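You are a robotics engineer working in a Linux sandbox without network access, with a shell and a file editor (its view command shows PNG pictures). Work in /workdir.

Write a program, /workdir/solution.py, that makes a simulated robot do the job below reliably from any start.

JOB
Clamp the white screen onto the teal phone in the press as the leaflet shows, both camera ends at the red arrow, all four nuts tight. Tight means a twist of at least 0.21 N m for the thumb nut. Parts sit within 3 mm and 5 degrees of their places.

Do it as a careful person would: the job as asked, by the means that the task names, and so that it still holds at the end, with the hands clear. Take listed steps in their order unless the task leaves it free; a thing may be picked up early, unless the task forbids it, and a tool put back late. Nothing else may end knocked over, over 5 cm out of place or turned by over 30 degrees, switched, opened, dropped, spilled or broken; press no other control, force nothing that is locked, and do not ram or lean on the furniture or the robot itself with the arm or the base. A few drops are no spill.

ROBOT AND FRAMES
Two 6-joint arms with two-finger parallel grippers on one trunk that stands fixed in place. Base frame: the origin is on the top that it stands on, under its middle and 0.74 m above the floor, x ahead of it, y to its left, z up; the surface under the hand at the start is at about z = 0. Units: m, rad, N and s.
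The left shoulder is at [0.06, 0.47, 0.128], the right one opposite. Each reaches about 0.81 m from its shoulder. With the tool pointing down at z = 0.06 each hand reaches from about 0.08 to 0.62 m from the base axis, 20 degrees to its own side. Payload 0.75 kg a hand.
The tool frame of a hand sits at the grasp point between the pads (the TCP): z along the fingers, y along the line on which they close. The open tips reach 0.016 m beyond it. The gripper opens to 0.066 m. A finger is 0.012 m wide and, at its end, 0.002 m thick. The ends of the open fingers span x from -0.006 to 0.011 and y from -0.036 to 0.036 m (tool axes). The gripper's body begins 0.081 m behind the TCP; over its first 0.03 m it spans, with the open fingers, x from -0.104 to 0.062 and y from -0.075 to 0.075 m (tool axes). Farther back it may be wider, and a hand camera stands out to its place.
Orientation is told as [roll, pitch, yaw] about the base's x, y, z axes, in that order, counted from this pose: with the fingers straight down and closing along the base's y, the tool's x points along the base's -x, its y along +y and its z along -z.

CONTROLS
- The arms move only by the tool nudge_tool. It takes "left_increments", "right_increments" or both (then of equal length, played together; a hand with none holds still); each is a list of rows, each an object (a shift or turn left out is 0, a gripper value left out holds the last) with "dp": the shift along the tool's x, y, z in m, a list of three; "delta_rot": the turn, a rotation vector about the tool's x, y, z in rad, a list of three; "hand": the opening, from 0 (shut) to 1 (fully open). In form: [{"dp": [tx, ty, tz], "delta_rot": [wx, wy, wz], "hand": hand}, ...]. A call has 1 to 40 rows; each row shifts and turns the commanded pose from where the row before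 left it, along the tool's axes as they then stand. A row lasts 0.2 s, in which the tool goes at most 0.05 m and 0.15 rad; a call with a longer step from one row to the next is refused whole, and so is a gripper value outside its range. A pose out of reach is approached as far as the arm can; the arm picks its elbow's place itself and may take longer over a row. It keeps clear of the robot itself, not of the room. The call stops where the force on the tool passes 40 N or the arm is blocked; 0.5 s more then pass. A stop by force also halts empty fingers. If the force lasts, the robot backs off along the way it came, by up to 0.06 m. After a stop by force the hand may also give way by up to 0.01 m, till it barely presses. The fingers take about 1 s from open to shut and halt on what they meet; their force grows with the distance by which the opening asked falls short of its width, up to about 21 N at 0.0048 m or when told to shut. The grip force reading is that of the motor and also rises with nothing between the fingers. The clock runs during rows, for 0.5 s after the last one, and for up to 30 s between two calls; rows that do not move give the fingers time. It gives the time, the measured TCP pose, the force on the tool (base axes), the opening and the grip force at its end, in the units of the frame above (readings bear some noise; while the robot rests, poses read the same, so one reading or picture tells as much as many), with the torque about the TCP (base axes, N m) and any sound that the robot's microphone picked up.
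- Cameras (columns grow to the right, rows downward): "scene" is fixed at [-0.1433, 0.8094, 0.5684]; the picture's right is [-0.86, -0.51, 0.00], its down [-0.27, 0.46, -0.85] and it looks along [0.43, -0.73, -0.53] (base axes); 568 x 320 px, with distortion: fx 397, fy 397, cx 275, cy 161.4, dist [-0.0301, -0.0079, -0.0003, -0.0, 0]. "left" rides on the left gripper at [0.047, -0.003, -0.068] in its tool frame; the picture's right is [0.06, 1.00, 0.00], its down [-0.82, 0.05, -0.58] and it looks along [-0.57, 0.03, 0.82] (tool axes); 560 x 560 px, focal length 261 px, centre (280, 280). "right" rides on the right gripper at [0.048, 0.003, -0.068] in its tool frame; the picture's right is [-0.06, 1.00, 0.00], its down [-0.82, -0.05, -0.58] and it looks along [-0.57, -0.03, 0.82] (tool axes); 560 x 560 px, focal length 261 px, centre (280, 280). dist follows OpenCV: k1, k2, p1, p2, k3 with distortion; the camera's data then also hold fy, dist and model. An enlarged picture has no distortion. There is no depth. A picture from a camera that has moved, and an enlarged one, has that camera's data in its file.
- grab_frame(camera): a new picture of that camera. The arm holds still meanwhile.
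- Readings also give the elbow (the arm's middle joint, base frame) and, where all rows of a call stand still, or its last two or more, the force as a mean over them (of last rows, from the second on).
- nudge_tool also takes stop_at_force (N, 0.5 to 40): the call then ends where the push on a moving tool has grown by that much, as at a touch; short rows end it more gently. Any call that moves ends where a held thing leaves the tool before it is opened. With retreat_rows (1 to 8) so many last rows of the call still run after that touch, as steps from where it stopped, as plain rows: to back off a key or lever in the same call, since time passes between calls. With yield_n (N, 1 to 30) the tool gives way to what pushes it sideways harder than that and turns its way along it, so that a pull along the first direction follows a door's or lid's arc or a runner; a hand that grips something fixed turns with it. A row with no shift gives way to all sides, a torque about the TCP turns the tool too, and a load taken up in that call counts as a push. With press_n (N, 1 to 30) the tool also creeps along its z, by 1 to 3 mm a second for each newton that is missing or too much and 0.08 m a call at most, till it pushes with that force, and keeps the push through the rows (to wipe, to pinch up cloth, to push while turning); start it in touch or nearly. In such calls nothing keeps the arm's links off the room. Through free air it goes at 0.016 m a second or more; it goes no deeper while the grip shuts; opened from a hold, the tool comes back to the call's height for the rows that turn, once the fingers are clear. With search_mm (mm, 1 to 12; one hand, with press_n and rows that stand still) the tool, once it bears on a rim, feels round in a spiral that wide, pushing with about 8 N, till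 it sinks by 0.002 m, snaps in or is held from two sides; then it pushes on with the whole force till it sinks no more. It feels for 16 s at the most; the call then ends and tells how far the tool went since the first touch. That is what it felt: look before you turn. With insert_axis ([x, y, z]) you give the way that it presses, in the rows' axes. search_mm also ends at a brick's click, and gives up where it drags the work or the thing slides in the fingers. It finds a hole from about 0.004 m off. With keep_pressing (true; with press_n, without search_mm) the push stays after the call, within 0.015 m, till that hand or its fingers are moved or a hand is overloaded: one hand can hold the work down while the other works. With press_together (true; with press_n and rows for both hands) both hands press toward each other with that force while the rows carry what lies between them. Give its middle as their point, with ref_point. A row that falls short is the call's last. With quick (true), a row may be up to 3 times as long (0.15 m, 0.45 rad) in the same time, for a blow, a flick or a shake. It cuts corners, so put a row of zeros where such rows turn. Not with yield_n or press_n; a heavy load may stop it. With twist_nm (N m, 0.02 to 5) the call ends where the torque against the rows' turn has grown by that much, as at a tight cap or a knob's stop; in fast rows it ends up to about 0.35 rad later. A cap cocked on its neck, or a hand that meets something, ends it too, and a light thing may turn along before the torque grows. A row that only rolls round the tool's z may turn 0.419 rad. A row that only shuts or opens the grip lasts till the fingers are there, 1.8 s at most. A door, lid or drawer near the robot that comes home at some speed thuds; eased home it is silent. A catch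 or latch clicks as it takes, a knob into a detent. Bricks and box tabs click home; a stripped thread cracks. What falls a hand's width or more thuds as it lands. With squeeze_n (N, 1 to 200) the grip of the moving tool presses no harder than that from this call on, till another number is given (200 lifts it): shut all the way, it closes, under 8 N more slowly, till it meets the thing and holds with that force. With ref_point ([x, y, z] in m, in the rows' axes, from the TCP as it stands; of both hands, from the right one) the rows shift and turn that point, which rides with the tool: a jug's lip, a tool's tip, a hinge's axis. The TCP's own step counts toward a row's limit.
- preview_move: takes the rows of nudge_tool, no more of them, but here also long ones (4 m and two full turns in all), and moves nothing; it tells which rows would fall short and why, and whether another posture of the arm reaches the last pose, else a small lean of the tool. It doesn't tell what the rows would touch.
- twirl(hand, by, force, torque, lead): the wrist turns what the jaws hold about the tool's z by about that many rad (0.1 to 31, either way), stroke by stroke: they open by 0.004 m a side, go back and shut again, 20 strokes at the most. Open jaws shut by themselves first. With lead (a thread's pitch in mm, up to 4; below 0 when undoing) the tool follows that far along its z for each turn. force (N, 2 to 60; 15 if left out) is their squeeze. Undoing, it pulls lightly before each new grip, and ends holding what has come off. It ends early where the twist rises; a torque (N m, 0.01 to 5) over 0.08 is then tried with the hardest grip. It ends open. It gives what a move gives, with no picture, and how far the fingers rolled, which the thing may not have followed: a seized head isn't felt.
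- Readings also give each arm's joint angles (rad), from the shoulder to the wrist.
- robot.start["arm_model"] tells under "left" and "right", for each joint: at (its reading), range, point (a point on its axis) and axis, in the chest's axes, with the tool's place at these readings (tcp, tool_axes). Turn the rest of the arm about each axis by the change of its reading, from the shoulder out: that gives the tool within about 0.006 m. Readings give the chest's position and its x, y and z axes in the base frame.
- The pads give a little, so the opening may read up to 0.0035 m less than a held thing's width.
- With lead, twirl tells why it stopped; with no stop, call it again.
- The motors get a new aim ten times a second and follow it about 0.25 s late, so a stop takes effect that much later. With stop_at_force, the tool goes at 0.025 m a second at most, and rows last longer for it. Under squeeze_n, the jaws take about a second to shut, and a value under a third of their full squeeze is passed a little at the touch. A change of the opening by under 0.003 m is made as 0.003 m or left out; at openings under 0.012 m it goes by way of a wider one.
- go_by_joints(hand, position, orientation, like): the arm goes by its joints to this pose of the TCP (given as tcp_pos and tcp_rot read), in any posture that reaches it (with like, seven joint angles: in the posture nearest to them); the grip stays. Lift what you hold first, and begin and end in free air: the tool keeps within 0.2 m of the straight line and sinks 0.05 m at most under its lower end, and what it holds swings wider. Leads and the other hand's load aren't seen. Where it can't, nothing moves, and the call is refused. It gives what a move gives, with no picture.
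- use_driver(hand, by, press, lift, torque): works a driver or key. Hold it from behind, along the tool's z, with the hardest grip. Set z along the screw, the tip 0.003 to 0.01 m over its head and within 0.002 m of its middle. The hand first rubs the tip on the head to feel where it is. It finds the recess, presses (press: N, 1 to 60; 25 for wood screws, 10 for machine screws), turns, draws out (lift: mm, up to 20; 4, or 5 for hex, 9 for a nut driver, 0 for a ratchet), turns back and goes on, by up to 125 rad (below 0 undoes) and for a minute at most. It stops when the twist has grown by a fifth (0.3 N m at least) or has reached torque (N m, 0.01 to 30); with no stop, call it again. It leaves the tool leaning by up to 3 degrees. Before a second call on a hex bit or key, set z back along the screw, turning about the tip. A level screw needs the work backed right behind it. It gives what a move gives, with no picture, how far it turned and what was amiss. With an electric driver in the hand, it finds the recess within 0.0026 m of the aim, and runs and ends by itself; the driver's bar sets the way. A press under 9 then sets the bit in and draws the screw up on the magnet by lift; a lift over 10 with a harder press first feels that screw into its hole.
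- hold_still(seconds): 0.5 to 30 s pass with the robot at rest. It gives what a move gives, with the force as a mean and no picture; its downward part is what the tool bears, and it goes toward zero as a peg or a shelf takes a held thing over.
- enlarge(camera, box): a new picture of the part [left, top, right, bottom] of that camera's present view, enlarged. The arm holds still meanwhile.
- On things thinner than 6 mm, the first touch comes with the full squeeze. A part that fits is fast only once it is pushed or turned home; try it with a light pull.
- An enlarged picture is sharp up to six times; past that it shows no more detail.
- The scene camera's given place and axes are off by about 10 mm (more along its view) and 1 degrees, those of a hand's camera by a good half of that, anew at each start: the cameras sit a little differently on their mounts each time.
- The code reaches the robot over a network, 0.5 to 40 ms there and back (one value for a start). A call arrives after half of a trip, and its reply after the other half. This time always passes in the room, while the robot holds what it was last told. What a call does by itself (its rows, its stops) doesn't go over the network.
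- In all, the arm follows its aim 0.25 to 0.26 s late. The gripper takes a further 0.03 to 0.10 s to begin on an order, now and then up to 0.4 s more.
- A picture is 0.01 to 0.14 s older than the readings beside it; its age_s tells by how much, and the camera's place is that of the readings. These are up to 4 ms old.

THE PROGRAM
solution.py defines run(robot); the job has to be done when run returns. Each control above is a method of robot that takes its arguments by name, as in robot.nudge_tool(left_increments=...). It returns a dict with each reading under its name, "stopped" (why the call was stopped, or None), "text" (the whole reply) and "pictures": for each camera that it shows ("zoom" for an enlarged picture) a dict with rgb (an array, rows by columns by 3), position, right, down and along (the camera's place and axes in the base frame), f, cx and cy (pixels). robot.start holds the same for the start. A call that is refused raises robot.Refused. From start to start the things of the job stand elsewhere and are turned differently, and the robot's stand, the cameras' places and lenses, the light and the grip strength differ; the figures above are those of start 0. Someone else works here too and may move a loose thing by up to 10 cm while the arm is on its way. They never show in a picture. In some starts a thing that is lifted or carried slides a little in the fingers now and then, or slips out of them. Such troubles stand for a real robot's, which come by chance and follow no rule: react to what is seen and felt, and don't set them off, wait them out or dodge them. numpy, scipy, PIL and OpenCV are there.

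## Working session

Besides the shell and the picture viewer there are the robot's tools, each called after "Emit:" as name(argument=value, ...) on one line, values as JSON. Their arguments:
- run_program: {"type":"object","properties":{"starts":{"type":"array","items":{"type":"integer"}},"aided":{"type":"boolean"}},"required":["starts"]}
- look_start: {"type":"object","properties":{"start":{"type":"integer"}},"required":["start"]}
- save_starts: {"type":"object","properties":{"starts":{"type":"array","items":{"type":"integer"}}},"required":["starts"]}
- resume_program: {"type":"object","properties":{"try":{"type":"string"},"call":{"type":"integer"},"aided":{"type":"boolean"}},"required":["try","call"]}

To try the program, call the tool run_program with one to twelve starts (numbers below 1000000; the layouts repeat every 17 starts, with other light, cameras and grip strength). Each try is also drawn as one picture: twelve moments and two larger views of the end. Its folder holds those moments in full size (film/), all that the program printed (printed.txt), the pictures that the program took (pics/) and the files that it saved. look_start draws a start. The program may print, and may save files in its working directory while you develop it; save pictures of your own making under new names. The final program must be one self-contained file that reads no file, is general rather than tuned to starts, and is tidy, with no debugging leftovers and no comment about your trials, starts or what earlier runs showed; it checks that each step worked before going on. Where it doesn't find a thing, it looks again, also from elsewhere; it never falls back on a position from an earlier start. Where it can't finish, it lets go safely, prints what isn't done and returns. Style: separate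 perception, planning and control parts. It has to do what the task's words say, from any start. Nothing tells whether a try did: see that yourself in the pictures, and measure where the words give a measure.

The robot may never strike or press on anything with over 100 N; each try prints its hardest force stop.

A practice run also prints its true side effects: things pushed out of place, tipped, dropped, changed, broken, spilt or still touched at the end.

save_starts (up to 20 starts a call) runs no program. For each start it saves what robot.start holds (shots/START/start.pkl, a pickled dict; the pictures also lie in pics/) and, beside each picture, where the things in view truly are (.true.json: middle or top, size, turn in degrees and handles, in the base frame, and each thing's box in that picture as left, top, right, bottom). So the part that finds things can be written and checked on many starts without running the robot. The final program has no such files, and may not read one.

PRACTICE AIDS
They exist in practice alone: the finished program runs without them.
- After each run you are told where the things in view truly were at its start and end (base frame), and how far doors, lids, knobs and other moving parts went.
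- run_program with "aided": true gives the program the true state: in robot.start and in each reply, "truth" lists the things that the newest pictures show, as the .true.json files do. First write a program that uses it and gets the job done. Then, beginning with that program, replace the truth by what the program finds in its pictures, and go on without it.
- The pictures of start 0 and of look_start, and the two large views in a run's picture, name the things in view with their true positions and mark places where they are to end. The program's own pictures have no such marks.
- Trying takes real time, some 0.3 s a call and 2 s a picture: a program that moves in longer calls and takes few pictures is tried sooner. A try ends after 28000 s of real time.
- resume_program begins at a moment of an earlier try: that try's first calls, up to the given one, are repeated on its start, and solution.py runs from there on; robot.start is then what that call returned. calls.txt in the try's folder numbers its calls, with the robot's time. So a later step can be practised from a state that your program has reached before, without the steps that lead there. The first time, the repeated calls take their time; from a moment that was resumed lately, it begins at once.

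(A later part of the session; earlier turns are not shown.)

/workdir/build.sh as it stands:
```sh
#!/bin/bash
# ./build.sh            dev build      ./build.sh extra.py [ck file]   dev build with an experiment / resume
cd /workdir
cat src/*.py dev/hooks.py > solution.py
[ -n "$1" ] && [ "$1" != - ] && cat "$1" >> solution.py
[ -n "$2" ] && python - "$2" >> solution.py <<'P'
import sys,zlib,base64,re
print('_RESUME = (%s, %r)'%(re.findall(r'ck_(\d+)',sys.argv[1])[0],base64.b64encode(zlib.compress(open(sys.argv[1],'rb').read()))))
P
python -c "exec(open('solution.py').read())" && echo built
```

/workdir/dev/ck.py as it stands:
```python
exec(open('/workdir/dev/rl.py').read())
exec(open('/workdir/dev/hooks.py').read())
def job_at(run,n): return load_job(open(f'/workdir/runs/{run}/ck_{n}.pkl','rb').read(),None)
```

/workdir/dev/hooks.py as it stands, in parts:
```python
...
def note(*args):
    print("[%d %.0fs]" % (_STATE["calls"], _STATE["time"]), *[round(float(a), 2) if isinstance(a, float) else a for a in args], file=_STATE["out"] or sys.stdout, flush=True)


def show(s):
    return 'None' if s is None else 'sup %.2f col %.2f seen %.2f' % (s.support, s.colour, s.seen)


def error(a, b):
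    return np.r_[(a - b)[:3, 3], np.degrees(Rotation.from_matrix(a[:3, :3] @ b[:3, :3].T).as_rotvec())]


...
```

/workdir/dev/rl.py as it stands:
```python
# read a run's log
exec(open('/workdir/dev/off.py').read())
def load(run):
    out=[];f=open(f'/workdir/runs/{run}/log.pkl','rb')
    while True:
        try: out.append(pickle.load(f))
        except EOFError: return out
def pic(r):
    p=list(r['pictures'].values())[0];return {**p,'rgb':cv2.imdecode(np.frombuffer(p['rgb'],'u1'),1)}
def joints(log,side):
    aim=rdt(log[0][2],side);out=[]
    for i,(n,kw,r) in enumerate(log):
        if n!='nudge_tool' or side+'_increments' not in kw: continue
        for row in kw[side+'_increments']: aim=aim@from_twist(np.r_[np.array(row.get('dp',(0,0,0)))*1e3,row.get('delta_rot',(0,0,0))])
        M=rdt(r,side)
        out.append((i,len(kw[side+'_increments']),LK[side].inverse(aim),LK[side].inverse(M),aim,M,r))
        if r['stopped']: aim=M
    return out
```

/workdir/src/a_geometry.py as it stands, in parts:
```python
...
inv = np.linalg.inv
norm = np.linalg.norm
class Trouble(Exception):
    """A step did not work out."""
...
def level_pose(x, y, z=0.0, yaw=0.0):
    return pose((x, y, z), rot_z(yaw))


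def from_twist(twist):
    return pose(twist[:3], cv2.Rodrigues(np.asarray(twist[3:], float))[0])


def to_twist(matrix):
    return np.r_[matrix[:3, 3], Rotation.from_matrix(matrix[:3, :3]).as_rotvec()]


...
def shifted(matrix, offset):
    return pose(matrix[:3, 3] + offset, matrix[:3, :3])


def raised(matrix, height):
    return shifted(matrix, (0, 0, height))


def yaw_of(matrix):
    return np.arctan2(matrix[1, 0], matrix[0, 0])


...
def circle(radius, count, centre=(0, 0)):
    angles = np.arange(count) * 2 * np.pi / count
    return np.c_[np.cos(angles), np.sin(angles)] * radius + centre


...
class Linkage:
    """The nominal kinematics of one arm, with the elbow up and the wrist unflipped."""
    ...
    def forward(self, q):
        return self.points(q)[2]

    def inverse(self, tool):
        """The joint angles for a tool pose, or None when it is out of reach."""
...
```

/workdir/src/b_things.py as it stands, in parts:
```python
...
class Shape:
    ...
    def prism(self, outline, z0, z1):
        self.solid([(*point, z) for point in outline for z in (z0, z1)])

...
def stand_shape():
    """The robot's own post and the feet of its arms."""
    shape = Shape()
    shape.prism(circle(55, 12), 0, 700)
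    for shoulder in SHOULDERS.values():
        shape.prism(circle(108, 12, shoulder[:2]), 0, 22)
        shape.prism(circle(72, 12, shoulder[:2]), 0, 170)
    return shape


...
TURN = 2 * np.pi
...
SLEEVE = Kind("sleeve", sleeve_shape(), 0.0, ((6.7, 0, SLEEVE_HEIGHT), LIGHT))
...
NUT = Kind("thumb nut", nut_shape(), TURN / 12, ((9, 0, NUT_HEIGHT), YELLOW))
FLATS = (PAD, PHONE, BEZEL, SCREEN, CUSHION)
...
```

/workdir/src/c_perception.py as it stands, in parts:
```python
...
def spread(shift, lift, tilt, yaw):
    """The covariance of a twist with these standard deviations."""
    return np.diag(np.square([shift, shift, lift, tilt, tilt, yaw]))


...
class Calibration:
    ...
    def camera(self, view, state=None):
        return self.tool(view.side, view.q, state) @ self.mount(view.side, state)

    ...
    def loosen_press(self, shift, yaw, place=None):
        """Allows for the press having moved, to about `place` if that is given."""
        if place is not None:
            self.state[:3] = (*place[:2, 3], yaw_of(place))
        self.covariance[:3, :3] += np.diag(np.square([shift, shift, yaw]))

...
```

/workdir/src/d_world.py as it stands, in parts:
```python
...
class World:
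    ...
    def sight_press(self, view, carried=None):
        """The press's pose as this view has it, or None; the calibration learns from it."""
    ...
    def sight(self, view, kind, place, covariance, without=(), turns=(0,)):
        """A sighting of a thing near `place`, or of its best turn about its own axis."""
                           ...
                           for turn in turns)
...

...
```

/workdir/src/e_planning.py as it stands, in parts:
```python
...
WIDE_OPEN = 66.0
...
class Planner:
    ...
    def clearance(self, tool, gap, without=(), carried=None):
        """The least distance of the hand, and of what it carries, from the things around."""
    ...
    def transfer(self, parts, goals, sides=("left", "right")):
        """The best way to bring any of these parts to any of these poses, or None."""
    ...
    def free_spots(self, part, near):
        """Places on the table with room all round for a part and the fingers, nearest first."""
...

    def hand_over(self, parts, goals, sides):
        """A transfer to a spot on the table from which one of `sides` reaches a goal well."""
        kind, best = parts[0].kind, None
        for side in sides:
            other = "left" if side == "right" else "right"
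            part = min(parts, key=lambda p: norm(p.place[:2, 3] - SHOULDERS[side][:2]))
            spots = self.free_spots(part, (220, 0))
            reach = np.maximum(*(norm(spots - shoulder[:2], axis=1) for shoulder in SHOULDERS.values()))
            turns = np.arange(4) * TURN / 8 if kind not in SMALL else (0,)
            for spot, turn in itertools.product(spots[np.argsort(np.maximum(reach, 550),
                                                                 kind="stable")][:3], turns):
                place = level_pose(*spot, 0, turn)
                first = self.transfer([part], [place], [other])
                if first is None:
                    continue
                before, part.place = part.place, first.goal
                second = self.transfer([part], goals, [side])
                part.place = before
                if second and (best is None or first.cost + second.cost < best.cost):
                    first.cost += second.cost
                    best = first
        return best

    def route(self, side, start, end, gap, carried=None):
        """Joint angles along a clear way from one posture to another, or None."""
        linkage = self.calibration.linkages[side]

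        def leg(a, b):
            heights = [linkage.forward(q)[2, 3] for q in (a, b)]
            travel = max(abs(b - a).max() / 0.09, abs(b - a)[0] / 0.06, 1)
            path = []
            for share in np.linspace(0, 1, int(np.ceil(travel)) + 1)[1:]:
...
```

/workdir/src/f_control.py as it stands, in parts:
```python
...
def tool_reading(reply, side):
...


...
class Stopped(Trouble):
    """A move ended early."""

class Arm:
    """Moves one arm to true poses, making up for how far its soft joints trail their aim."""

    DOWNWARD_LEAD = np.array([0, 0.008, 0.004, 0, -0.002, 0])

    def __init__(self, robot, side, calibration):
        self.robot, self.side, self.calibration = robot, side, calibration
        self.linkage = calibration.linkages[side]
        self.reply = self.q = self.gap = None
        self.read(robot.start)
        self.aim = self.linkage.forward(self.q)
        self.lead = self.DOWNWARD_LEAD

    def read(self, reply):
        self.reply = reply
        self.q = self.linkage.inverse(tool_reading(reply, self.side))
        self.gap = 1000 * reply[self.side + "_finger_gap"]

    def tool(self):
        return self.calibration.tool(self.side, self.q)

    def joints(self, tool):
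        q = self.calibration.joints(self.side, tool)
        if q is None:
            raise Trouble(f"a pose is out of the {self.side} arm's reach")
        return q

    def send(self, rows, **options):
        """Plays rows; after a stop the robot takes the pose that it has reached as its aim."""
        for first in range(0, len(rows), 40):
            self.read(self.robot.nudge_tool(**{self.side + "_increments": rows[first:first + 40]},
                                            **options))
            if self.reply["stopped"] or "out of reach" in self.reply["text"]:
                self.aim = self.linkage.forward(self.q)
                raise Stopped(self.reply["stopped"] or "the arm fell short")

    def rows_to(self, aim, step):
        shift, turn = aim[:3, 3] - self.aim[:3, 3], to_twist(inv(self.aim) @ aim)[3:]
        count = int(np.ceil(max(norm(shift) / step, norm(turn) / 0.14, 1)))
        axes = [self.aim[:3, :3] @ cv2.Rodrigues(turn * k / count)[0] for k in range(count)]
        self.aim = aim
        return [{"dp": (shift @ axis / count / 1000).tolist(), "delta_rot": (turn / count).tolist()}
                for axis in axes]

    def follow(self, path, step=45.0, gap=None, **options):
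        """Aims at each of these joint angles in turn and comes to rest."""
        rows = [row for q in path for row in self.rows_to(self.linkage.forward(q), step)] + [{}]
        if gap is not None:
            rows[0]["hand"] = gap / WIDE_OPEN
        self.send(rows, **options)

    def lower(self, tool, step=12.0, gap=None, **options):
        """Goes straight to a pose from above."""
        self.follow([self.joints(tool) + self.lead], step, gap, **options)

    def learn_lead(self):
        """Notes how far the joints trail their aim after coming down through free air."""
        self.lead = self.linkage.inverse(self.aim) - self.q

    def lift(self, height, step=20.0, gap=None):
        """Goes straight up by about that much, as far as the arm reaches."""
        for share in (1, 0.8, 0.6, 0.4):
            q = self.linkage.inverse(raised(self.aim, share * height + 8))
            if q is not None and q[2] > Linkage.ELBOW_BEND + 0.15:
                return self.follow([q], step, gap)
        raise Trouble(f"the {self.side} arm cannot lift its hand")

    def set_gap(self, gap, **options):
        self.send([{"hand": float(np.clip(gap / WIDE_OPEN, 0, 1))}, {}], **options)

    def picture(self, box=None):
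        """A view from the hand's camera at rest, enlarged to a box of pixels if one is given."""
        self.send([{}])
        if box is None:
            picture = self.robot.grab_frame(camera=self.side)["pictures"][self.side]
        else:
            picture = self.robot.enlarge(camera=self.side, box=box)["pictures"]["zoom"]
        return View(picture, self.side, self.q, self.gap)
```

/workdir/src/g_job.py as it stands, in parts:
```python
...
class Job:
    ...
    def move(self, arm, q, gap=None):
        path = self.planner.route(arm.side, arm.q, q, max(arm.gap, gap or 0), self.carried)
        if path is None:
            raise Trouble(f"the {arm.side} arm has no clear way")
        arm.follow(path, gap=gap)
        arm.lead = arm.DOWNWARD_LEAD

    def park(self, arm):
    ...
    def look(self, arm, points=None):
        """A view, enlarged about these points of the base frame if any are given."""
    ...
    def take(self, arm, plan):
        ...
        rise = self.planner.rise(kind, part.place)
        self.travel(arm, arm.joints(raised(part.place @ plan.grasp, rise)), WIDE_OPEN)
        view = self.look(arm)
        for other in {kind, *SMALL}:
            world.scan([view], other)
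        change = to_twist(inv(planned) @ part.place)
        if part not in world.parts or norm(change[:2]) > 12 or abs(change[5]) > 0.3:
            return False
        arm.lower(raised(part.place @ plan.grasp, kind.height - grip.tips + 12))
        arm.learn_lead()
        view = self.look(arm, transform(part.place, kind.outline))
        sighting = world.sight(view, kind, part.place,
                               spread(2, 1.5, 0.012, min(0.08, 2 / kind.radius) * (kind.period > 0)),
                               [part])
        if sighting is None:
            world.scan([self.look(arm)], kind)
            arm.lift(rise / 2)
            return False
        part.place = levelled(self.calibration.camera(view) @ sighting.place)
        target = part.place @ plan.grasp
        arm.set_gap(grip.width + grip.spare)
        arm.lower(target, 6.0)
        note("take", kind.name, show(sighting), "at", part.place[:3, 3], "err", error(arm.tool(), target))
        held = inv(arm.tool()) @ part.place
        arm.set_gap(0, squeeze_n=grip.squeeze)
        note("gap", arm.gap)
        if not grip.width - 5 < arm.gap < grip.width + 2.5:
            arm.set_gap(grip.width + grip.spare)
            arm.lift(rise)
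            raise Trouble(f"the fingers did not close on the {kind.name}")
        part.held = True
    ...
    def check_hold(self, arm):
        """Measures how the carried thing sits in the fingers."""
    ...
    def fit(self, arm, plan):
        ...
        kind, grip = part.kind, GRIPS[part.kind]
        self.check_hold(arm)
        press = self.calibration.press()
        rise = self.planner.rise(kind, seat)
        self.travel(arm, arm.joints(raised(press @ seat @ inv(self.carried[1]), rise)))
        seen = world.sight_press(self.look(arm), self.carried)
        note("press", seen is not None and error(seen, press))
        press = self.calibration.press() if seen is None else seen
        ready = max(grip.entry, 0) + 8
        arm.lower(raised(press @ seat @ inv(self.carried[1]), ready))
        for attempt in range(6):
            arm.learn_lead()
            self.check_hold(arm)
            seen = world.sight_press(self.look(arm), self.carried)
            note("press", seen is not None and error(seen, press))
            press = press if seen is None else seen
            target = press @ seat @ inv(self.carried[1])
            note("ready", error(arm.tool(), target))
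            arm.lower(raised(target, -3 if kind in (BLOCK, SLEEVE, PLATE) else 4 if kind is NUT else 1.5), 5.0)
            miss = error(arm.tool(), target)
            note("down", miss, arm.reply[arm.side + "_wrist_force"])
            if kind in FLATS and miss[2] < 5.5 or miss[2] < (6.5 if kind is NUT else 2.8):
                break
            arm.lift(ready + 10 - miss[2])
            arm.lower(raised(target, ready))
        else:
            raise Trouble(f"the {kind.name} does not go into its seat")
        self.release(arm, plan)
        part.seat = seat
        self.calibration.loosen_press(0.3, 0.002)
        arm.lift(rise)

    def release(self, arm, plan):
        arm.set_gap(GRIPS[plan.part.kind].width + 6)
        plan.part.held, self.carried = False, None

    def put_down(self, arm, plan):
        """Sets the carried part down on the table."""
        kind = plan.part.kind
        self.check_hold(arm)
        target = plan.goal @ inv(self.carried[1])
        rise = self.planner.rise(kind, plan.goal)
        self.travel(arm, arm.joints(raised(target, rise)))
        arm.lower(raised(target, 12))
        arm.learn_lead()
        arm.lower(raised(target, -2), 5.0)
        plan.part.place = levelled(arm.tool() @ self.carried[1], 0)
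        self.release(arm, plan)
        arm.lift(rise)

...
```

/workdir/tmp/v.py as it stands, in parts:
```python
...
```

View /workdir/tmp/a.png

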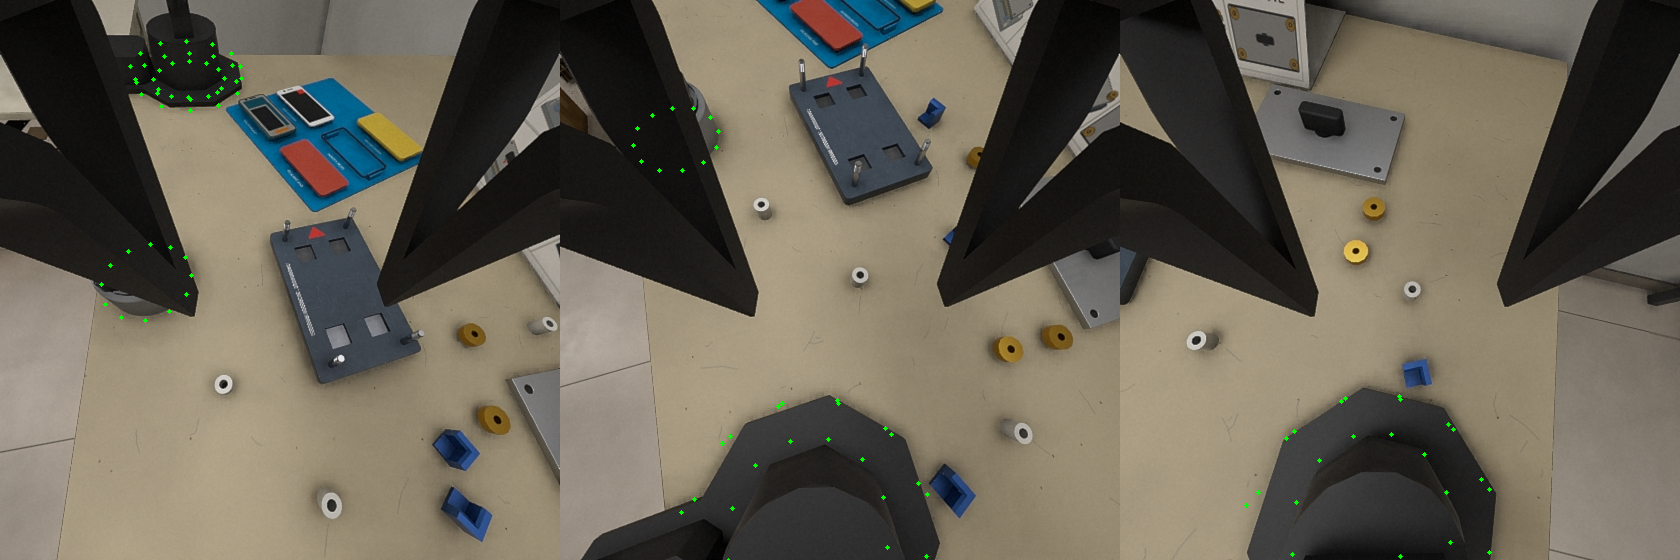

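```bash
cd /workdir && python - <<'E'
p='src/b_things.py';s=open(p).read()
s=s.replace("""        shape.prism(circle(108, 12, shoulder[:2]), 0, 22)
        shape.prism(circle(72, 12, shoulder[:2]), 0, 170)
""","""        for radius, height in ((108, 22), (78, 100), (62, 170)):
            shape.prism(circle(radius, 12, shoulder[:2]), 0, height)
""")
open(p,'w').write(s)
p='src/e_planning.py';s=open(p).read()
i=s.index("    def hand_over");j=s.index("    def route")
s=s[:i]+'''    def hand_over(self, parts, goals, sides):
        """A transfer to a spot on the table from which one of `sides` reaches a goal well."""
        part, best = min(parts, key=lambda p: abs(p.place[1, 3])), None
        yaws = np.arange(4) * TURN / 8 if part.kind not in (NUT, SLEEVE) else (0,)
        for near in ((200, 0), (200, -70), (200, 70), (300, -260), (300, 260)):
            for spot, yaw in itertools.product(self.free_spots(part, near)[:1], yaws):
                first = self.transfer([part], [level_pose(*spot, 0, yaw)])
                if first is None or best and first.cost > best.cost:
                    continue
                before, part.place = part.place, first.goal
                second = self.transfer([part], goals, sides)
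                part.place = before
                if second and (best is None or first.cost + second.cost < best.cost):
                    first.cost += second.cost
                    best = first
            if best and best.cost < 0.6:
                break
        return best

'''+s[j:]
open(p,'w').write(s)

p='src/f_control.py';s=open(p).read()
i=s.index("class Arm:")
s=s[:i]+'''class Arm:
    """Moves one arm to true poses in spite of the friction in its soft joints.

    A joint comes to rest short of its aim by its `FRICTION` band, so each is aimed that much
    beyond its goal. The robot takes only steps from its last aim, which it does not report;
    `aim` is the estimate of that, with the variance `doubt` for each joint.
    """

    FRICTION = np.array([0.003, 0.016, 0.0085, 0.003, 0.0045, 0.004])
    SCATTER = (0.0012 + 0.2 * FRICTION) ** 2

    def __init__(self, robot, side, calibration):
        self.robot, self.side, self.calibration = robot, side, calibration
        self.linkage = calibration.linkages[side]
        self.reply = self.q = self.gap = self.aim = self.doubt = None
        self.read(robot.start)
        self.take_aim_as_reached()

    def read(self, reply):
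        self.reply = reply
        self.q = self.linkage.inverse(tool_reading(reply, self.side))
        self.gap = 1000 * reply[self.side + "_finger_gap"]

    def take_aim_as_reached(self):
        self.aim, self.doubt = self.linkage.forward(self.q), np.full(6, 0.01 ** 2)

    def tool(self):
        return self.calibration.tool(self.side, self.q)

    def lead(self):
        return self.linkage.inverse(self.aim) - self.q

    def joints(self, tool):
        q = self.calibration.joints(self.side, tool)
        if q is None:
            raise Trouble(f"a pose is out of the {self.side} arm's reach")
        return q

    def send(self, rows, **options):
        for first in range(0, len(rows), 40):
            self.read(self.robot.nudge_tool(**{self.side + "_increments": rows[first:first + 40]},
                                            **options))
            if self.reply["stopped"] or "out of reach" in self.reply["text"]:
                self.take_aim_as_reached()
                raise Stopped(self.reply["stopped"] or "the arm fell short")

    def rows_to(self, q):
        """The rows that take the aim straight to these joint angles."""
        aim = self.linkage.forward(q)
        shift, turn = aim[:3, 3] - self.aim[:3, 3], to_twist(inv(self.aim) @ aim)[3:]
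        count = int(np.ceil(max(norm(shift) / 48, norm(turn) / 0.145, 1)))
        axes = [self.aim[:3, :3] @ cv2.Rodrigues(turn * k / count)[0] for k in range(count)]
        self.aim = aim
        return [{"dp": (shift @ axis / count / 1000).tolist(), "delta_rot": (turn / count).tolist()}
                for axis in axes]

    def follow(self, path, gap=None, touching=False, **options):
        """Passes through these joint angles and comes to rest at the last."""
        ways = path[-1] - np.array([*path[::-1], self.q])
        heading = np.array([way[np.argmax(abs(way) > 2 * band) or -1]
                            for way, band in zip(ways.T, self.FRICTION)])
        moving, start = abs(heading) > 0.001, self.q
        lead = np.where(moving, self.FRICTION * np.sign(heading), self.lead())
        rows = [row for q in path for row in self.rows_to(q + lead)] + [{}]
        if gap is not None:
            rows[0]["hand"] = gap / WIDE_OPEN
        self.send(rows, **options)
        if not touching:
            slid = moving & (abs(self.q - start) > 0.004)
            self.doubt += (0.00015 * norm(ways[-1] * (10, 20, 20, 10, 10, 10)) + 0.001) ** 2
            gain = np.where(slid, self.doubt / (self.doubt + self.SCATTER), 0)
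            likely = (self.lead() - gain * (self.lead() - lead)).clip(-1.8 * self.FRICTION,
                                                                      1.8 * self.FRICTION)
            self.aim, self.doubt = self.linkage.forward(self.q + likely), self.doubt * (1 - gain)

    def glide(self, tool, step=12.0, **options):
        """Goes straight to a pose, by about `step` for each row."""
        start = self.tool()
        shift, turn = (tool - start)[:3, 3], to_twist(inv(start) @ tool)[3:]
        count = int(np.ceil(max(norm(shift) / step, norm(turn) / 0.1, 1)))
        self.follow([self.joints(shifted(start @ from_twist(np.r_[0, 0, 0, share * turn]), share * shift))
                     for share in np.linspace(0, 1, count + 1)[1:]], **options)

    def lift(self, height, step=12.0, **options):
        """Goes straight up by that much, or as far as the arm reaches."""
        for share in (1, 0.8, 0.6, 0.4):
            tool = raised(self.tool(), share * height)
            q = self.calibration.joints(self.side, tool)
            if q is not None and q[2] > Linkage.ELBOW_BEND + 0.2:
                return self.glide(tool, step, **options)
        raise Trouble(f"the {self.side} arm cannot lift its hand")

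    def feel_in(self, width, force):
        """Feels in a spiral for the opening under what the hand holds, and pushes it down."""
        down = (self.tool()[:3, :3].T @ (0, 0, -1)).tolist()
        try:
            self.send([{}] * 3, press_n=force, search_mm=width, insert_axis=down)
        except Stopped:
            return
        self.take_aim_as_reached()

'''+s[s.index("    def set_gap"):]
open(p,'w').write(s)

p='src/g_job.py';s=open(p).read()
s=s.replace("        arm.lead = arm.DOWNWARD_LEAD\n","")
s=s.replace("""        arm.lower(raised(part.place @ plan.grasp, kind.height - grip.tips + 12))
        arm.learn_lead()
""","""        ready = kind.height - grip.tips + 10
        arm.glide(raised(part.place @ plan.grasp, ready))
""")
s=s.replace("""        arm.set_gap(grip.width + grip.spare)
        arm.lower(target, 6.0)
""","""        note("ready", error(arm.tool(), target))
        arm.set_gap(grip.width + grip.spare)
        if norm((arm.tool() - target)[:2, 3]) > 2.5:
            arm.glide(raised(target, ready - 5))
            note("ready", error(arm.tool(), target))
        arm.glide(target, 6.0)
""")
i=s.index("        ready = max(grip.entry, 0) + 8");j=s.index("    def release(")
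s=s[:i]+'''        entry = max(grip.entry, 0)
        arm.glide(raised(press @ seat @ inv(self.carried[1]), entry + 10))
        self.check_hold(arm)
        seen = world.sight_press(self.look(arm), self.carried)
        note("press", seen is not None and error(seen, press))
        press = press if seen is None else seen
        target = press @ seat @ inv(self.carried[1])
        note("ready", error(arm.tool(), target), "room", self.planner.clearance(target, arm.gap))
        arm.glide(raised(target, entry + 3), 4.0)
        note("above", error(arm.tool(), target))
        if kind in FLATS:
            arm.glide(raised(target, 2.5), 4.0, touching=True)
        else:
            arm.glide(raised(target, max(entry - 8, -2)), 3.0, touching=True)
            miss = error(arm.tool(), target)
            note("try", miss, arm.reply[arm.side + "_wrist_force"])
            if miss[2] > entry - 3.5:
                arm.feel_in(3, 6)
                note("felt", error(arm.tool(), target), arm.reply["text"].split("touch:")[-1][:30])
            if error(arm.tool(), target)[2] > 1.5:
                arm.glide(raised(target, -1), 5.0, touching=True)
        note("down", error(arm.tool(), target), arm.reply[arm.side + "_wrist_force"])
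        self.release(arm, plan)
        part.seat = seat
        self.calibration.loosen_press(0.5, 0.004)
        note("open", error(arm.tool(), target))
        arm.lift(rise)
        note("up", error(arm.tool(), target))
        view = self.look(arm)
        seen = world.sight_press(view)
        note("press", seen is not None and error(seen, press))
        press = self.calibration.press() if seen is None else seen
        s = world.sight(view, kind, press @ seat, spread(1.5, 3, .04, .03 * (kind.period > 0)), [part])
        note("RESULT", show(s), s and error(self.calibration.camera(view) @ s.place, press @ seat))

'''+s[j:]
s=s.replace("""        arm.lower(raised(target, 12))
        arm.learn_lead()
        arm.lower(raised(target, -2), 5.0)
""","""        arm.glide(raised(target, 12))
        arm.glide(raised(target, -1), 4.0, touching=True)
""")
open(p,'w').write(s)
E
./build.sh
```

```text
built
```

Emit:
run_program(starts=[9,0,5], aided=true)

```text
start 9: the program ran to its end; ended at 235 s after 154 calls; force stops 0; side effects: none; picture: runs/017_start9/film.png
truly, at the start (base frame, m): press base middle [0.236, -0.051, 0.028], turned -83.0 degrees; silicone pad middle [0.254, 0.173, 0.013], turned -67.0 degrees; teal phone body middle [0.196, 0.312, 0.014], turned -67.0 degrees; screen bezel middle [0.335, 0.208, 0.012], turned -67.0 degrees; white touch screen middle [0.277, 0.346, 0.012], turned -67.0 degrees; yellow cushion middle [0.416, 0.242, 0.014], turned -67.0 degrees; corner block middle [0.188, -0.478, 0.012], turned -65.0 degrees; spacer sleeve middle [0.084, -0.143, 0.011], turned -140.0 degrees; corner block middle [0.307, -0.241, 0.012], turned -64.0 degrees; spacer sleeve middle [0.169, -0.258, 0.011], turned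 -45.0 degrees; corner block middle [0.351, -0.048, 0.012], turned -64.0 degrees; spacer sleeve middle [0.488, -0.138, 0.011], turned -130.0 degrees; corner block middle [0.293, -0.289, 0.012], turned -143.0 degrees; spacer sleeve middle [0.272, -0.455, 0.011], turned 175.0 degrees; pressure plate middle [0.47, -0.29, 0.02], turned -90.0 degrees; thumb nut middle [0.388, -0.135, 0.008], turned -144.0 degrees
truly, at the end (base frame, m): press base middle [0.236, -0.051, 0.028], turned -83.0 degrees; silicone pad middle [0.254, 0.173, 0.013], turned -67.0 degrees; teal phone body middle [0.196, 0.312, 0.014], turned -67.0 degrees; screen bezel middle [0.335, 0.208, 0.012], turned -67.0 degrees; white touch screen middle [0.277, 0.346, 0.012], turned -67.0 degrees; yellow cushion middle [0.416, 0.242, 0.014], turned -67.0 degrees; corner block middle [0.188, -0.478, 0.012], turned -65.0 degrees; spacer sleeve middle [0.084, -0.143, 0.011], turned -140.0 degrees; corner block middle [0.253, 0.01, 0.024], turned 7.0 degrees; spacer sleeve middle [0.169, -0.258, 0.011], turned -45.0 degrees; corner block middle [0.218, -0.112, 0.024], turned -173.0 degrees; spacer sleeve middle [0.488, -0.138, 0.011], turned -130.0 degrees; corner block middle [0.268, -0.106, 0.024], turned -83.0 degrees; spacer sleeve middle [0.272, -0.455, 0.011], turned 175.0 degrees; pressure plate middle [0.47, -0.29, 0.02], turned -90.0 degrees; thumb nut middle [0.388, -0.135, 0.008], turned -144.0 degrees
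<run_path>.Stopped: the arm fell short

start 0: the program ran to its end; ended at 459 s after 355 calls; force stops 0; side effects: pr spacer2 is still touched; picture: runs/017_start0/film.png
truly, at the start (base frame, m): press base middle [0.401, 0.031, 0.028], turned -96.0 degrees; silicone pad middle [0.24, 0.275, 0.013], turned -96.0 degrees; teal phone body middle [0.257, 0.424, 0.014], turned -96.0 degrees; screen bezel middle [0.328, 0.266, 0.012], turned -96.0 degrees; white touch screen middle [0.344, 0.415, 0.012], turned -96.0 degrees; yellow cushion middle [0.415, 0.256, 0.014], turned -96.0 degrees; corner block middle [0.221, 0.083, 0.012], turned -145.0 degrees; spacer sleeve middle [0.272, 0.035, 0.011], turned -32.0 degrees; corner block middle [0.426, -0.139, 0.012], turned 0.0 degrees; spacer sleeve middle [0.383, -0.117, 0.011], turned 126.0 degrees; corner block middle [0.192, -0.291, 0.012], turned 167.0 degrees; spacer sleeve middle [0.474, -0.109, 0.011], turned 94.0 degrees; corner block middle [0.301, -0.121, 0.012], turned -76.0 degrees; spacer sleeve middle [0.273, -0.19, 0.011], turned -159.0 degrees; pressure plate middle [0.512, -0.318, 0.02], turned 25.0 degrees; thumb nut middle [0.192, -0.071, 0.008], turned 17.0 degrees
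truly, at the end (base frame, m): press base middle [0.401, 0.031, 0.028], turned -96.0 degrees; silicone pad middle [0.402, 0.031, 0.02], turned -96.0 degrees; teal phone body middle [0.401, 0.031, 0.025], turned 84.0 degrees; screen bezel middle [0.401, 0.031, 0.029], turned -96.0 degrees; white touch screen middle [0.402, 0.031, 0.031], turned 84.0 degrees; yellow cushion middle [0.401, 0.032, 0.036], turned -96.0 degrees; corner block middle [0.382, 0.092, 0.024], turned 84.0 degrees; spacer sleeve middle [0.364, 0.122, 0.029], turned -11.0 degrees; corner block middle [0.433, 0.086, 0.024], turned -6.0 degrees; spacer sleeve middle [0.383, -0.117, 0.011], turned 126.0 degrees; corner block middle [0.369, -0.025, 0.024], turned 174.0 degrees; spacer sleeve middle [0.473, -0.109, 0.076], turned 93.0 degrees; corner block middle [0.42, -0.03, 0.024], turned -96.0 degrees; pressure plate middle [0.512, -0.318, 0.02], turned 25.0 degrees; thumb nut middle [0.343, -0.179, 0.008], turned 97.0 degrees; press leaflet middle [0.609, 0.029, 0.133], turned -90.0 degrees
<run_path>.Trouble: the sleeve is not to be seen in the fingers

start 5: the program ran to its end; ended at 475 s after 336 calls; force stops 0; side effects: pr spacer2 is still touched; picture: runs/017_start5/film.png
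truly, at the start (base frame, m): press base middle [0.256, -0.012, 0.028], turned -165.0 degrees; silicone pad middle [0.285, 0.18, 0.013], turned -84.0 degrees; teal phone body middle [0.271, 0.329, 0.014], turned -84.0 degrees; screen bezel middle [0.373, 0.188, 0.012], turned -84.0 degrees; white touch screen middle [0.359, 0.338, 0.012], turned -84.0 degrees; yellow cushion middle [0.461, 0.197, 0.014], turned -84.0 degrees; corner block middle [0.243, -0.341, 0.012], turned 142.0 degrees; spacer sleeve middle [0.177, -0.265, 0.011], turned 175.0 degrees; corner block middle [0.113, -0.216, 0.012], turned 76.0 degrees; spacer sleeve middle [0.48, 0.07, 0.011], turned -4.0 degrees; corner block middle [0.273, -0.256, 0.012], turned 102.0 degrees; spacer sleeve middle [0.251, -0.168, 0.011], turned -73.0 degrees; corner block middle [0.448, -0.151, 0.012], turned -81.0 degrees; spacer sleeve middle [0.338, -0.463, 0.011], turned 159.0 degrees; pressure plate middle [0.512, -0.38, 0.02], turned -3.0 degrees; thumb nut middle [0.409, -0.024, 0.008], turned 145.0 degrees
truly, at the end (base frame, m): press base middle [0.256, -0.012, 0.028], turned -165.0 degrees; silicone pad middle [0.256, -0.012, 0.02], turned 15.0 degrees; teal phone body middle [0.257, -0.012, 0.025], turned -165.0 degrees; screen bezel middle [0.256, -0.011, 0.029], turned 15.0 degrees; white touch screen middle [0.256, -0.011, 0.031], turned -165.0 degrees; yellow cushion middle [0.256, -0.011, 0.036], turned 15.0 degrees; corner block middle [0.193, -0.002, 0.024], turned 105.0 degrees; spacer sleeve middle [0.177, -0.265, 0.011], turned 175.0 degrees; corner block middle [0.306, 0.029, 0.024], turned 15.0 degrees; spacer sleeve middle [0.48, 0.07, 0.011], turned -4.0 degrees; corner block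 middle [0.319, -0.021, 0.024], turned -75.0 degrees; spacer sleeve middle [0.186, -0.08, 0.075], turned -57.0 degrees; corner block middle [0.206, -0.052, 0.024], turned -165.0 degrees; pressure plate middle [0.512, -0.38, 0.02], turned -3.0 degrees; thumb nut middle [0.409, -0.024, 0.008], turned 145.0 degrees; thumb nut middle [0.469, -0.093, 0.008], turned 49.0 degrees
<run_path>.Trouble: the sleeve is not to be seen in the fingers
```

```bash
cd /workdir && grep -v "^  \|checkpoint\|] press\|] open\|] up" runs/017_start0/out.txt | cut -c1-150; tail -22 runs/017_start9/out.txt | grep -v "^    " | cut -c1-330; python - <<'E'
exec(open('/workdir/dev/ck.py').read())
import os
n=sorted(int(f[3:-4]) for f in os.listdir('runs/017_start0') if f.startswith('ck_'));J=job_at('017_start0',n[0]);print(J.calibration.state[:2],np.degrees(J.calibration.state[2]),[(p.kind.name,round(np.degrees(yaw_of(p.place)))) for p in J.world.parts[:6]],n)
E
```

```text
[57 87s] PLAN corner block right cost 0.03 tilt 0 seat [368.03 -22.37]
[64 110s] ready [-1.25 -1.07 20.65 -0.45  0.14  0.16]
[66 113s] take corner block sup 0.97 col 0.68 seen 1.00 at [ 190.53 -290.26    0.77] err [ 0.95 -0.97 -0.78 -0.07 -0.14  0.04]
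[67 114s] gap 23.2
[70 116s] hold [-0.45 -0.03 -0.2   0.02 -0.2   0.07]
[76 124s] hold [ 0.01 -0.01  0.01 -0.01  0.07  0.02]
[78 125s] ready [-1.43  2.22 12.21 -0.09  0.09  0.17] room 4.14
[79 126s] above [-0.05 -0.17  7.71 -0.1   0.11  0.33]
[80 128s] try [ 0.1   0.16  0.22 -0.19  0.12 -0.07] [0.7, 4.3, 12.2]
[80 128s] down [ 0.1   0.16  0.22 -0.19  0.12 -0.07] [0.7, 4.3, 12.2]
[84 131s] RESULT sup 0.99 col 1.00 seen 0.78 [ 0.35 -0.15  0.87 -0.03 -0.14 -0.26]
[84 131s] PLAN corner block left cost 0.15 tilt 0 seat [380.36  93.45]
[91 145s] ready [-0.54  2.58 19.33  0.39  0.06 -0.1 ]
[93 148s] ready [-0.08 -0.61 17.6   0.03  0.13 -0.11]
[94 149s] take corner block sup 1.00 col 0.62 seen 1.00 at [218.54  84.97   0.81] err [ 0.08  1.19 -1.59  0.32 -0.13  0.1 ]
[95 150s] gap 23.2
[98 153s] hold [-0.02 -0.08 -0.45  0.06  0.27  0.44]
[104 163s] hold [ 0.03  0.03 -0.07 -0.06 -0.04 -0.06]
[106 164s] ready [-0.25  1.59 13.92  0.27  0.2   0.12] room 3.31
[107 165s] above [0.4  0.93 7.05 0.38 0.31 0.11]
[108 167s] try [ 0.22 -0.25  0.4   0.18 -0.16 -0.04] [0.4, 1.2, 11.0]
[108 167s] down [ 0.22 -0.25  0.4   0.18 -0.16 -0.04] [0.4, 1.2, 11.0]
[112 170s] RESULT sup 0.97 col 1.00 seen 0.89 [ 0.23 -0.04  1.3  -0.32  0.12  0.15]
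[112 170s] PLAN corner block right cost 0.42 tilt 0 seat [417.83 -28.31]
[119 183s] ready [ 0.23 -1.22 20.96 -0.5   0.01  0.12]
[121 186s] take corner block sup 0.95 col 0.68 seen 1.00 at [ 299.15 -119.67    0.12] err [-0.49  0.28 -2.49 -0.07  0.36 -0.07]
[122 188s] gap 23.2
[125 190s] hold [-0.42 -0.01 -0.46 -0.05 -0.13  0.17]
[131 196s] hold [ 0.03 -0.   -0.05  0.02 -0.01 -0.02]
[133 197s] ready [-1.03 -0.07 11.97 -0.51  0.26  0.29] room 2.27
[134 198s] above [ 0.3  -0.39  5.67  0.03  0.38 -0.18]
[135 200s] try [ 0.06  0.16  0.13  0.11 -0.02  0.01] [-1.6, -2.4, 9.5]
[135 200s] down [ 0.06  0.16  0.13  0.11 -0.02  0.01] [-1.6, -2.4, 9.5]
[139 204s] RESULT sup 0.81 col 1.00 seen 0.77 [ 0.14  0.16  0.55  0.06  0.03 -0.14]
[139 204s] PLAN corner block right cost 0.08 tilt 0 table [200.   0.]
[145 212s] ready [ 0.38  0.45 27.16  0.04 -0.36 -0.12]
[147 215s] take corner block sup 0.97 col 0.84 seen 1.00 at [ 424.74 -138.09   -0.02] err [ 1.51 -0.86  1.82  0.38 -0.18 -0.13]
[148 216s] gap 23.2
[151 219s] hold [ 0.14 -0.23 -0.26  0.02  0.04 -0.09]
[156 228s] PLAN corner block left cost 0.05 tilt 0 seat [430.59  87.94]
[163 243s] ready [ 0.17  2.76 17.65  0.61 -0.05 -0.22]
[165 245s] ready [ 0.68  0.24 16.98  0.28 -0.16  0.16]
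[166 247s] take corner block sup 0.99 col 0.62 seen 1.00 at [201.     0.91   0.19] err [ 0.27  0.58 -2.05  0.23 -0.07  0.14]
[167 248s] gap 23.2
[170 250s] hold [-0.83 -0.27 -1.03  0.14  0.06  0.75]
[176 258s] hold [ 0.99  0.17  1.61 -0.38  4.51 -0.76]
[178 259s] ready [-2.23 -0.49 12.37  4.63 -0.33  0.62] room 2.54
[179 260s] above [ 0.17  0.85  4.83  0.23  0.3  -0.07]
[180 261s] try [-0.21  0.45  0.62  0.07  0.22  0.04] [-0.8, 3.1, 8.5]
[180 261s] down [-0.21  0.45  0.62  0.07  0.22  0.04] [-0.8, 3.1, 8.5]
[184 265s] RESULT sup 0.89 col 1.00 seen 0.88 [-0.25  0.12  0.92 -0.22 -0.02  0.12]
[184 265s] PLAN silicone pad left cost 0.22 tilt 6 seat [399.06  32.54]
[190 273s] ready [-0.19  0.63 14.17 -0.06  0.2   0.05]
[192 275s] take silicone pad sup 1.00 col 1.00 seen 1.00 at [237.66 276.64  12.06] err [-0.94  0.86  0.51 -0.01 -0.03 -0.02]
[193 277s] gap 57.4
[196 279s] hold [-0.24 -0.04  0.44  0.06 -0.23  0.12]
[202 286s] hold [-0.01  0.01 -0.07 -0.19 -0.2   0.04]
[204 287s] ready [-0.39  0.82 21.92  0.34  0.45 -0.12] room -1.02
[205 288s] above [ 0.16  0.51 19.82  0.16  0.28  0.26]
[206 290s] down [ 1.02 -1.22 11.47 -0.26 -0.49 -0.41] [-1.4, 2.8, 12.5]
[210 293s] RESULT sup 1.00 col 1.00 seen 0.67 [ 0.34 -0.21  0.43 -0.02 -0.46  0.09]
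[210 293s] PLAN phone left cost 0.27 tilt 0 seat [399.05  32.76]
[216 304s] ready [-1.92  0.16 16.74 -0.05  0.24 -0.54]
[218 306s] take phone sup 0.86 col 0.97 seen 1.00 at [254.85 427.94  10.61] err [-0.36 -0.69 -0.14  0.16 -0.01  0.34]
[219 307s] gap 57.6
[222 310s] hold [-0.29 -0.42 -0.85  0.05  0.65 -0.24]
[228 319s] hold [ 0.06 -0.    0.24 -0.06 -0.11  0.12]
[230 320s] ready [-0.71  2.03 14.6   0.79  0.19 -0.38] room -0.62
[231 321s] above [ 0.68  0.81 14.95  0.16  0.11  0.22]
[232 323s] down [-0.88  0.06  2.93  0.11  0.22 -0.12] [-1.4, 2.8, 4.4]
[236 326s] RESULT sup 0.95 col 1.00 seen 0.88 [-0.96 -0.07 -0.74  0.11  0.92 -0.12]
[236 326s] PLAN bezel left cost 0.23 tilt 6 seat [399.02  32.56]
[242 334s] ready [-1.13 -0.2  13.52 -0.23  0.22 -0.13]
[244 336s] take bezel sup 0.68 col 0.81 seen 1.00 at [325.27 266.61  10.72] err [ 0.15  0.27  0.68  0.19  0.09 -0.17]
[245 338s] gap 57.4
[248 340s] hold [ 0.24  0.03 -0.18 -0.17 -0.46 -0.03]
[254 347s] hold [-0.16 -0.06 -0.02  0.11  0.07  0.07]
[256 348s] ready [ 0.03  0.79 13.96  0.44  0.32 -0.07] room -0.33
[257 349s] above [-0.04  0.43  8.94 -0.12  0.32  0.22]
[258 350s] down [-0.16  0.58  1.78  0.08 -0.04 -0.23] [3.2, -1.8, 5.6]
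[262 353s] RESULT sup 0.74 col 1.00 seen 0.73 [ 0.74  0.14 -0.36  0.54  2.85 -0.07]
[262 353s] PLAN screen left cost 0.28 tilt 6 seat [399.27  32.46]
[268 364s] ready [-1.36 -0.59 13.08  0.04  0.3   0.05]
[270 366s] take screen sup 1.00 col 1.00 seen 1.00 at [341.74 417.8   10.97] err [-0.63 -0.24 -0.28 -0.01  0.06  0.11]
[271 368s] gap 57.4
[274 370s] hold [ 0.2   0.01 -0.41  0.33  0.33 -0.22]
[280 380s] hold [ 0.    0.01  0.05 -0.    0.    0.  ]
[282 380s] ready [-0.64  1.01 12.11  0.32  0.23 -0.18] room -0.65
[283 382s] above [ 0.2   0.61  8.13  0.19  0.02 -0.04]
[284 383s] down [ 0.6   0.24  2.82  0.04 -0.06  0.01] [1.1, -2.5, 6.4]
[288 386s] RESULT sup 1.00 col 1.00 seen 0.81 [ 0.47  0.16 -0.54  0.    0.4   0.08]
[288 386s] PLAN cushion left cost 0.24 tilt 6 seat [399.02  32.64]
[294 393s] ready [ 0.04  0.55 18.94 -0.15 -0.21 -0.1 ]
[296 395s] take cushion sup 1.00 col 1.00 seen 1.00 at [412.43 257.44  11.44] err [-0.65  0.22 -0.15  0.11  0.05 -0.36]
[297 397s] gap 55.9
[300 399s] hold [ 0.45  0.39  0.99  4.22  0.05 -0.29]
[306 405s] hold [ 0.49 -0.01  6.11  0.7   0.03  0.04]
[308 406s] ready [-0.8   0.38  3.79  0.13  0.73 -0.1 ] room 2.17
[309 407s] above [ 0.59  1.01  1.24  0.16  0.15 -0.19]
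[310 408s] down [ 0.49  1.01  1.24  0.16  0.15 -0.19] [10.0, -12.2, -0.9]
[314 411s] RESULT sup 1.00 col 1.00 seen 1.00 [-0.49  0.72 -0.28 -0.   -0.1  -0.08]
[314 411s] PLAN sleeve left cost 0.00 tilt 0 seat [362.26 123.17]
[320 418s] ready [-1.22 -1.52 21.91 -0.28 -0.29  0.3 ]
[322 422s] ready [-0.13 -0.13 17.39 -0.41 -0.05  0.23]
[323 423s] take sleeve sup 0.98 col 1.00 seen 1.00 at [269.36  36.09   0.62] err [-0.38 -0.4   2.35 -0.3   0.03 -0.17]
[324 424s] gap 16.2
[327 427s] hold [-0.14 -0.14 -0.04  0.54  0.12 -0.  ]
[333 431s] hold [ 0.15  0.   -0.27 -0.06 -0.02  0.  ]
[335 432s] ready [-0.13  0.76 49.13 -0.27 -0.03 -0.19] room 3.94
[336 434s] above [-0.28  0.69 43.84 -0.29 -0.02 -0.15]
[337 435s] try [-0.61  0.24 31.07 -0.36 -0.01  0.07] [2.2, -1.0, 5.2]
[338 437s] down [-0.9  -0.26  1.26 -0.3  -0.23  0.47] [4.2, -1.9, 8.2]
[342 441s] RESULT sup 0.97 col 1.00 seen 0.81 [-1.54  0.33  2.91 -0.19 -0.01  0.  ]
[342 441s] PLAN sleeve right cost 0.07 tilt 6 seat [344.68 -47.36]
[349 452s] ready [-0.89 -1.86 16.66 -0.27  0.35  0.24]
[351 455s] take sleeve sup 0.95 col 1.00 seen 1.00 at [ 472.13 -107.49    0.21] err [ 0.34 -0.48 -1.99 -0.38  0.33  0.14]
[352 457s] gap 16.6
[355 459s] Traceback (most recent call last):
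<run_path>.Trouble: the sleeve is not to be seen in the fingers

[355 459s] end; real 463 s, cpu 40 s
  File "solution.py", line 1746, in work
  File "solution.py", line 1737, in fit_all
  File "solution.py", line 1617, in take
  File "solution.py", line 1476, in glide
  File "solution.py", line 1462, in follow
  File "solution.py", line 1440, in send
<run_path>.Stopped: the arm fell short

[154 235s] end; real 227 s, cpu 28 s
[399.47  32.94] 83.86008845455143 [('pressure plate', 25), ('silicone pad', 83), ('phone', -97), ('bezel', 84), ('screen', -96), ('cushion', 84)] [57, 84, 112, 139, 156, 184, 210, 236, 262, 288, 314, 342]
```

View /workdir/runs/017_start0/film.png

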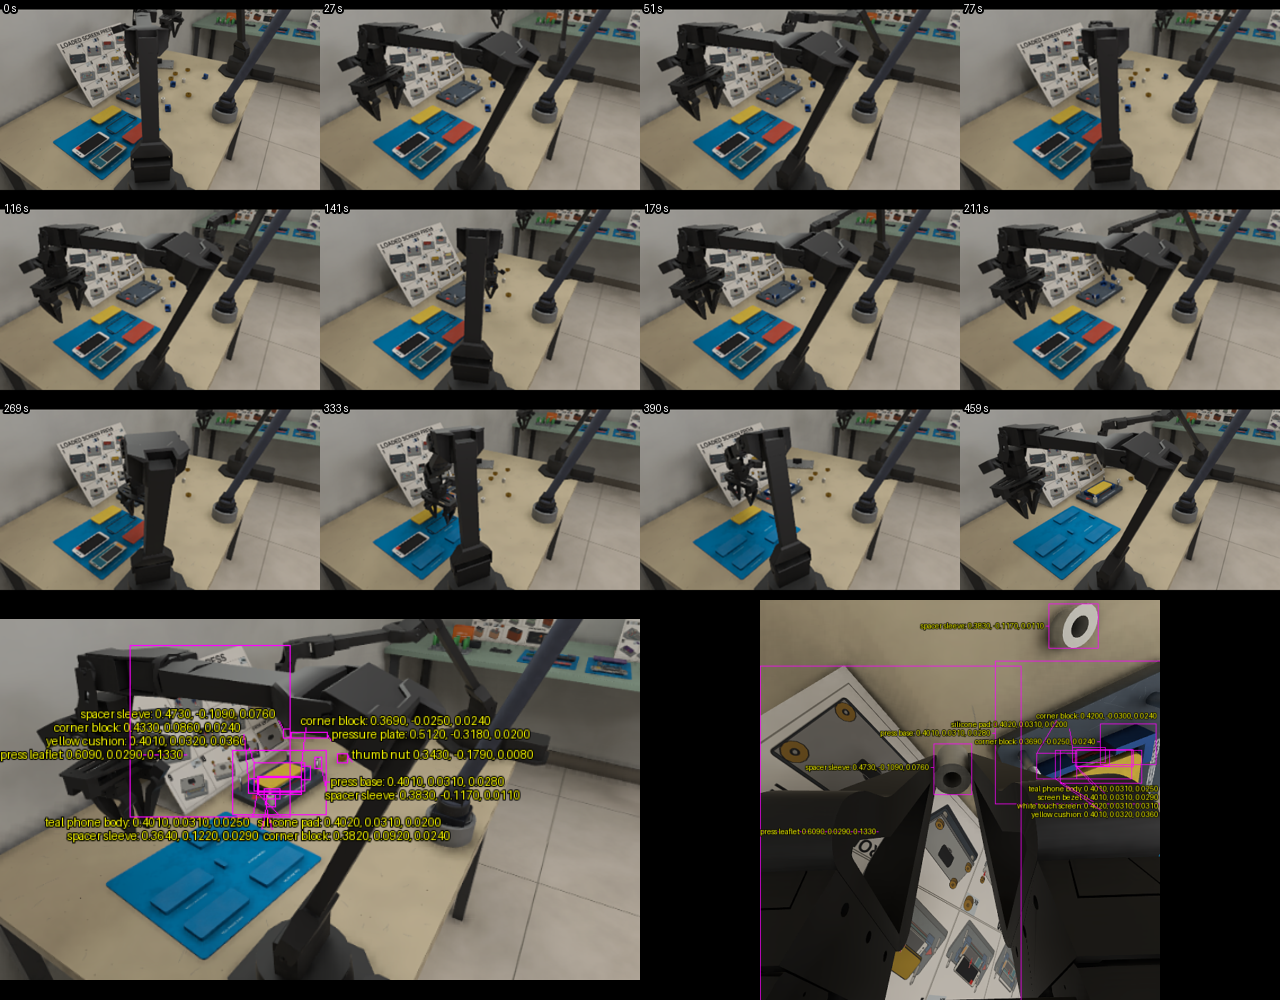

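```bash
cd /workdir && python tmp/v.py 017_start0 4 420 39 54 236 288 327 355 306 210; python - <<'E'
exec(open('/workdir/dev/rl.py').read())
log=load('017_start9');print(log[154][2]['text'][:900].split('\n')[-6:]);print([l for l in log[154][2]['text'].split('\n') if 'reach' in l]);print(log[153][2]['right_tcp_pos'],log[154][2]['right_tcp_pos'],log[154][2]['right_joint angles'])
E
grep -A3 ODD runs/017_start9/out.txt | cut -c1-400
```

```text
['right_joint angles: [-0.375, -0.543, 0.0, 2.529, 0.237, 1.344, 0.771]', 'right_elbow: [-0.0369, -0.4321, 0.416]', "right hand out of reach, approached as far as the arm can: row 1 (row 1: the arm would meet the robot's body; short by 0.016 m and 0.035 rad)", "right joints allow a turn about the tool's z of: [2.269, 0.0]", 'chest position: [-0.0001, 0.0, 0.128]', 'chest axes: [[1.0, 0.0, 0.0], [0.0, 1.0']
["right hand out of reach, approached as far as the arm can: row 1 (row 1: the arm would meet the robot's body; short by 0.016 m and 0.035 rad)"]
[120 188s] ODD nudge_tool stopped in row 3 (right hand): it sank and bears again, or is held from two sides; the commanded pose is now the measured one ['stopped in row 3 (right hand): it sank and bears again, or is held from two sides; the commanded pose is now the measured one']
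[120 188s] felt [ 0.    0.41  0.17  0.31  0.06 -0.02]  [-0.0008, -0.0004, -0.0055]
c
[120 188s] down [ 0.    0.41  0.17  0.31  0.06 -0.02] [-1.1, -1.5, -0.4]
--
[154 235s] ODD nudge_tool None ["right hand out of reach, approached as far as the arm can: row 1 (row 1: the arm would meet the robot's body; short by 0.016 m and 0.035 rad)"]
[154 235s] Traceback (most recent call last):
  File "solution.py", line 1854, in run
    _main(job)Traceback (most recent call last):
  File "<stdin>", line 2, in <module>
KeyError: 'right_tcp_pos'
```

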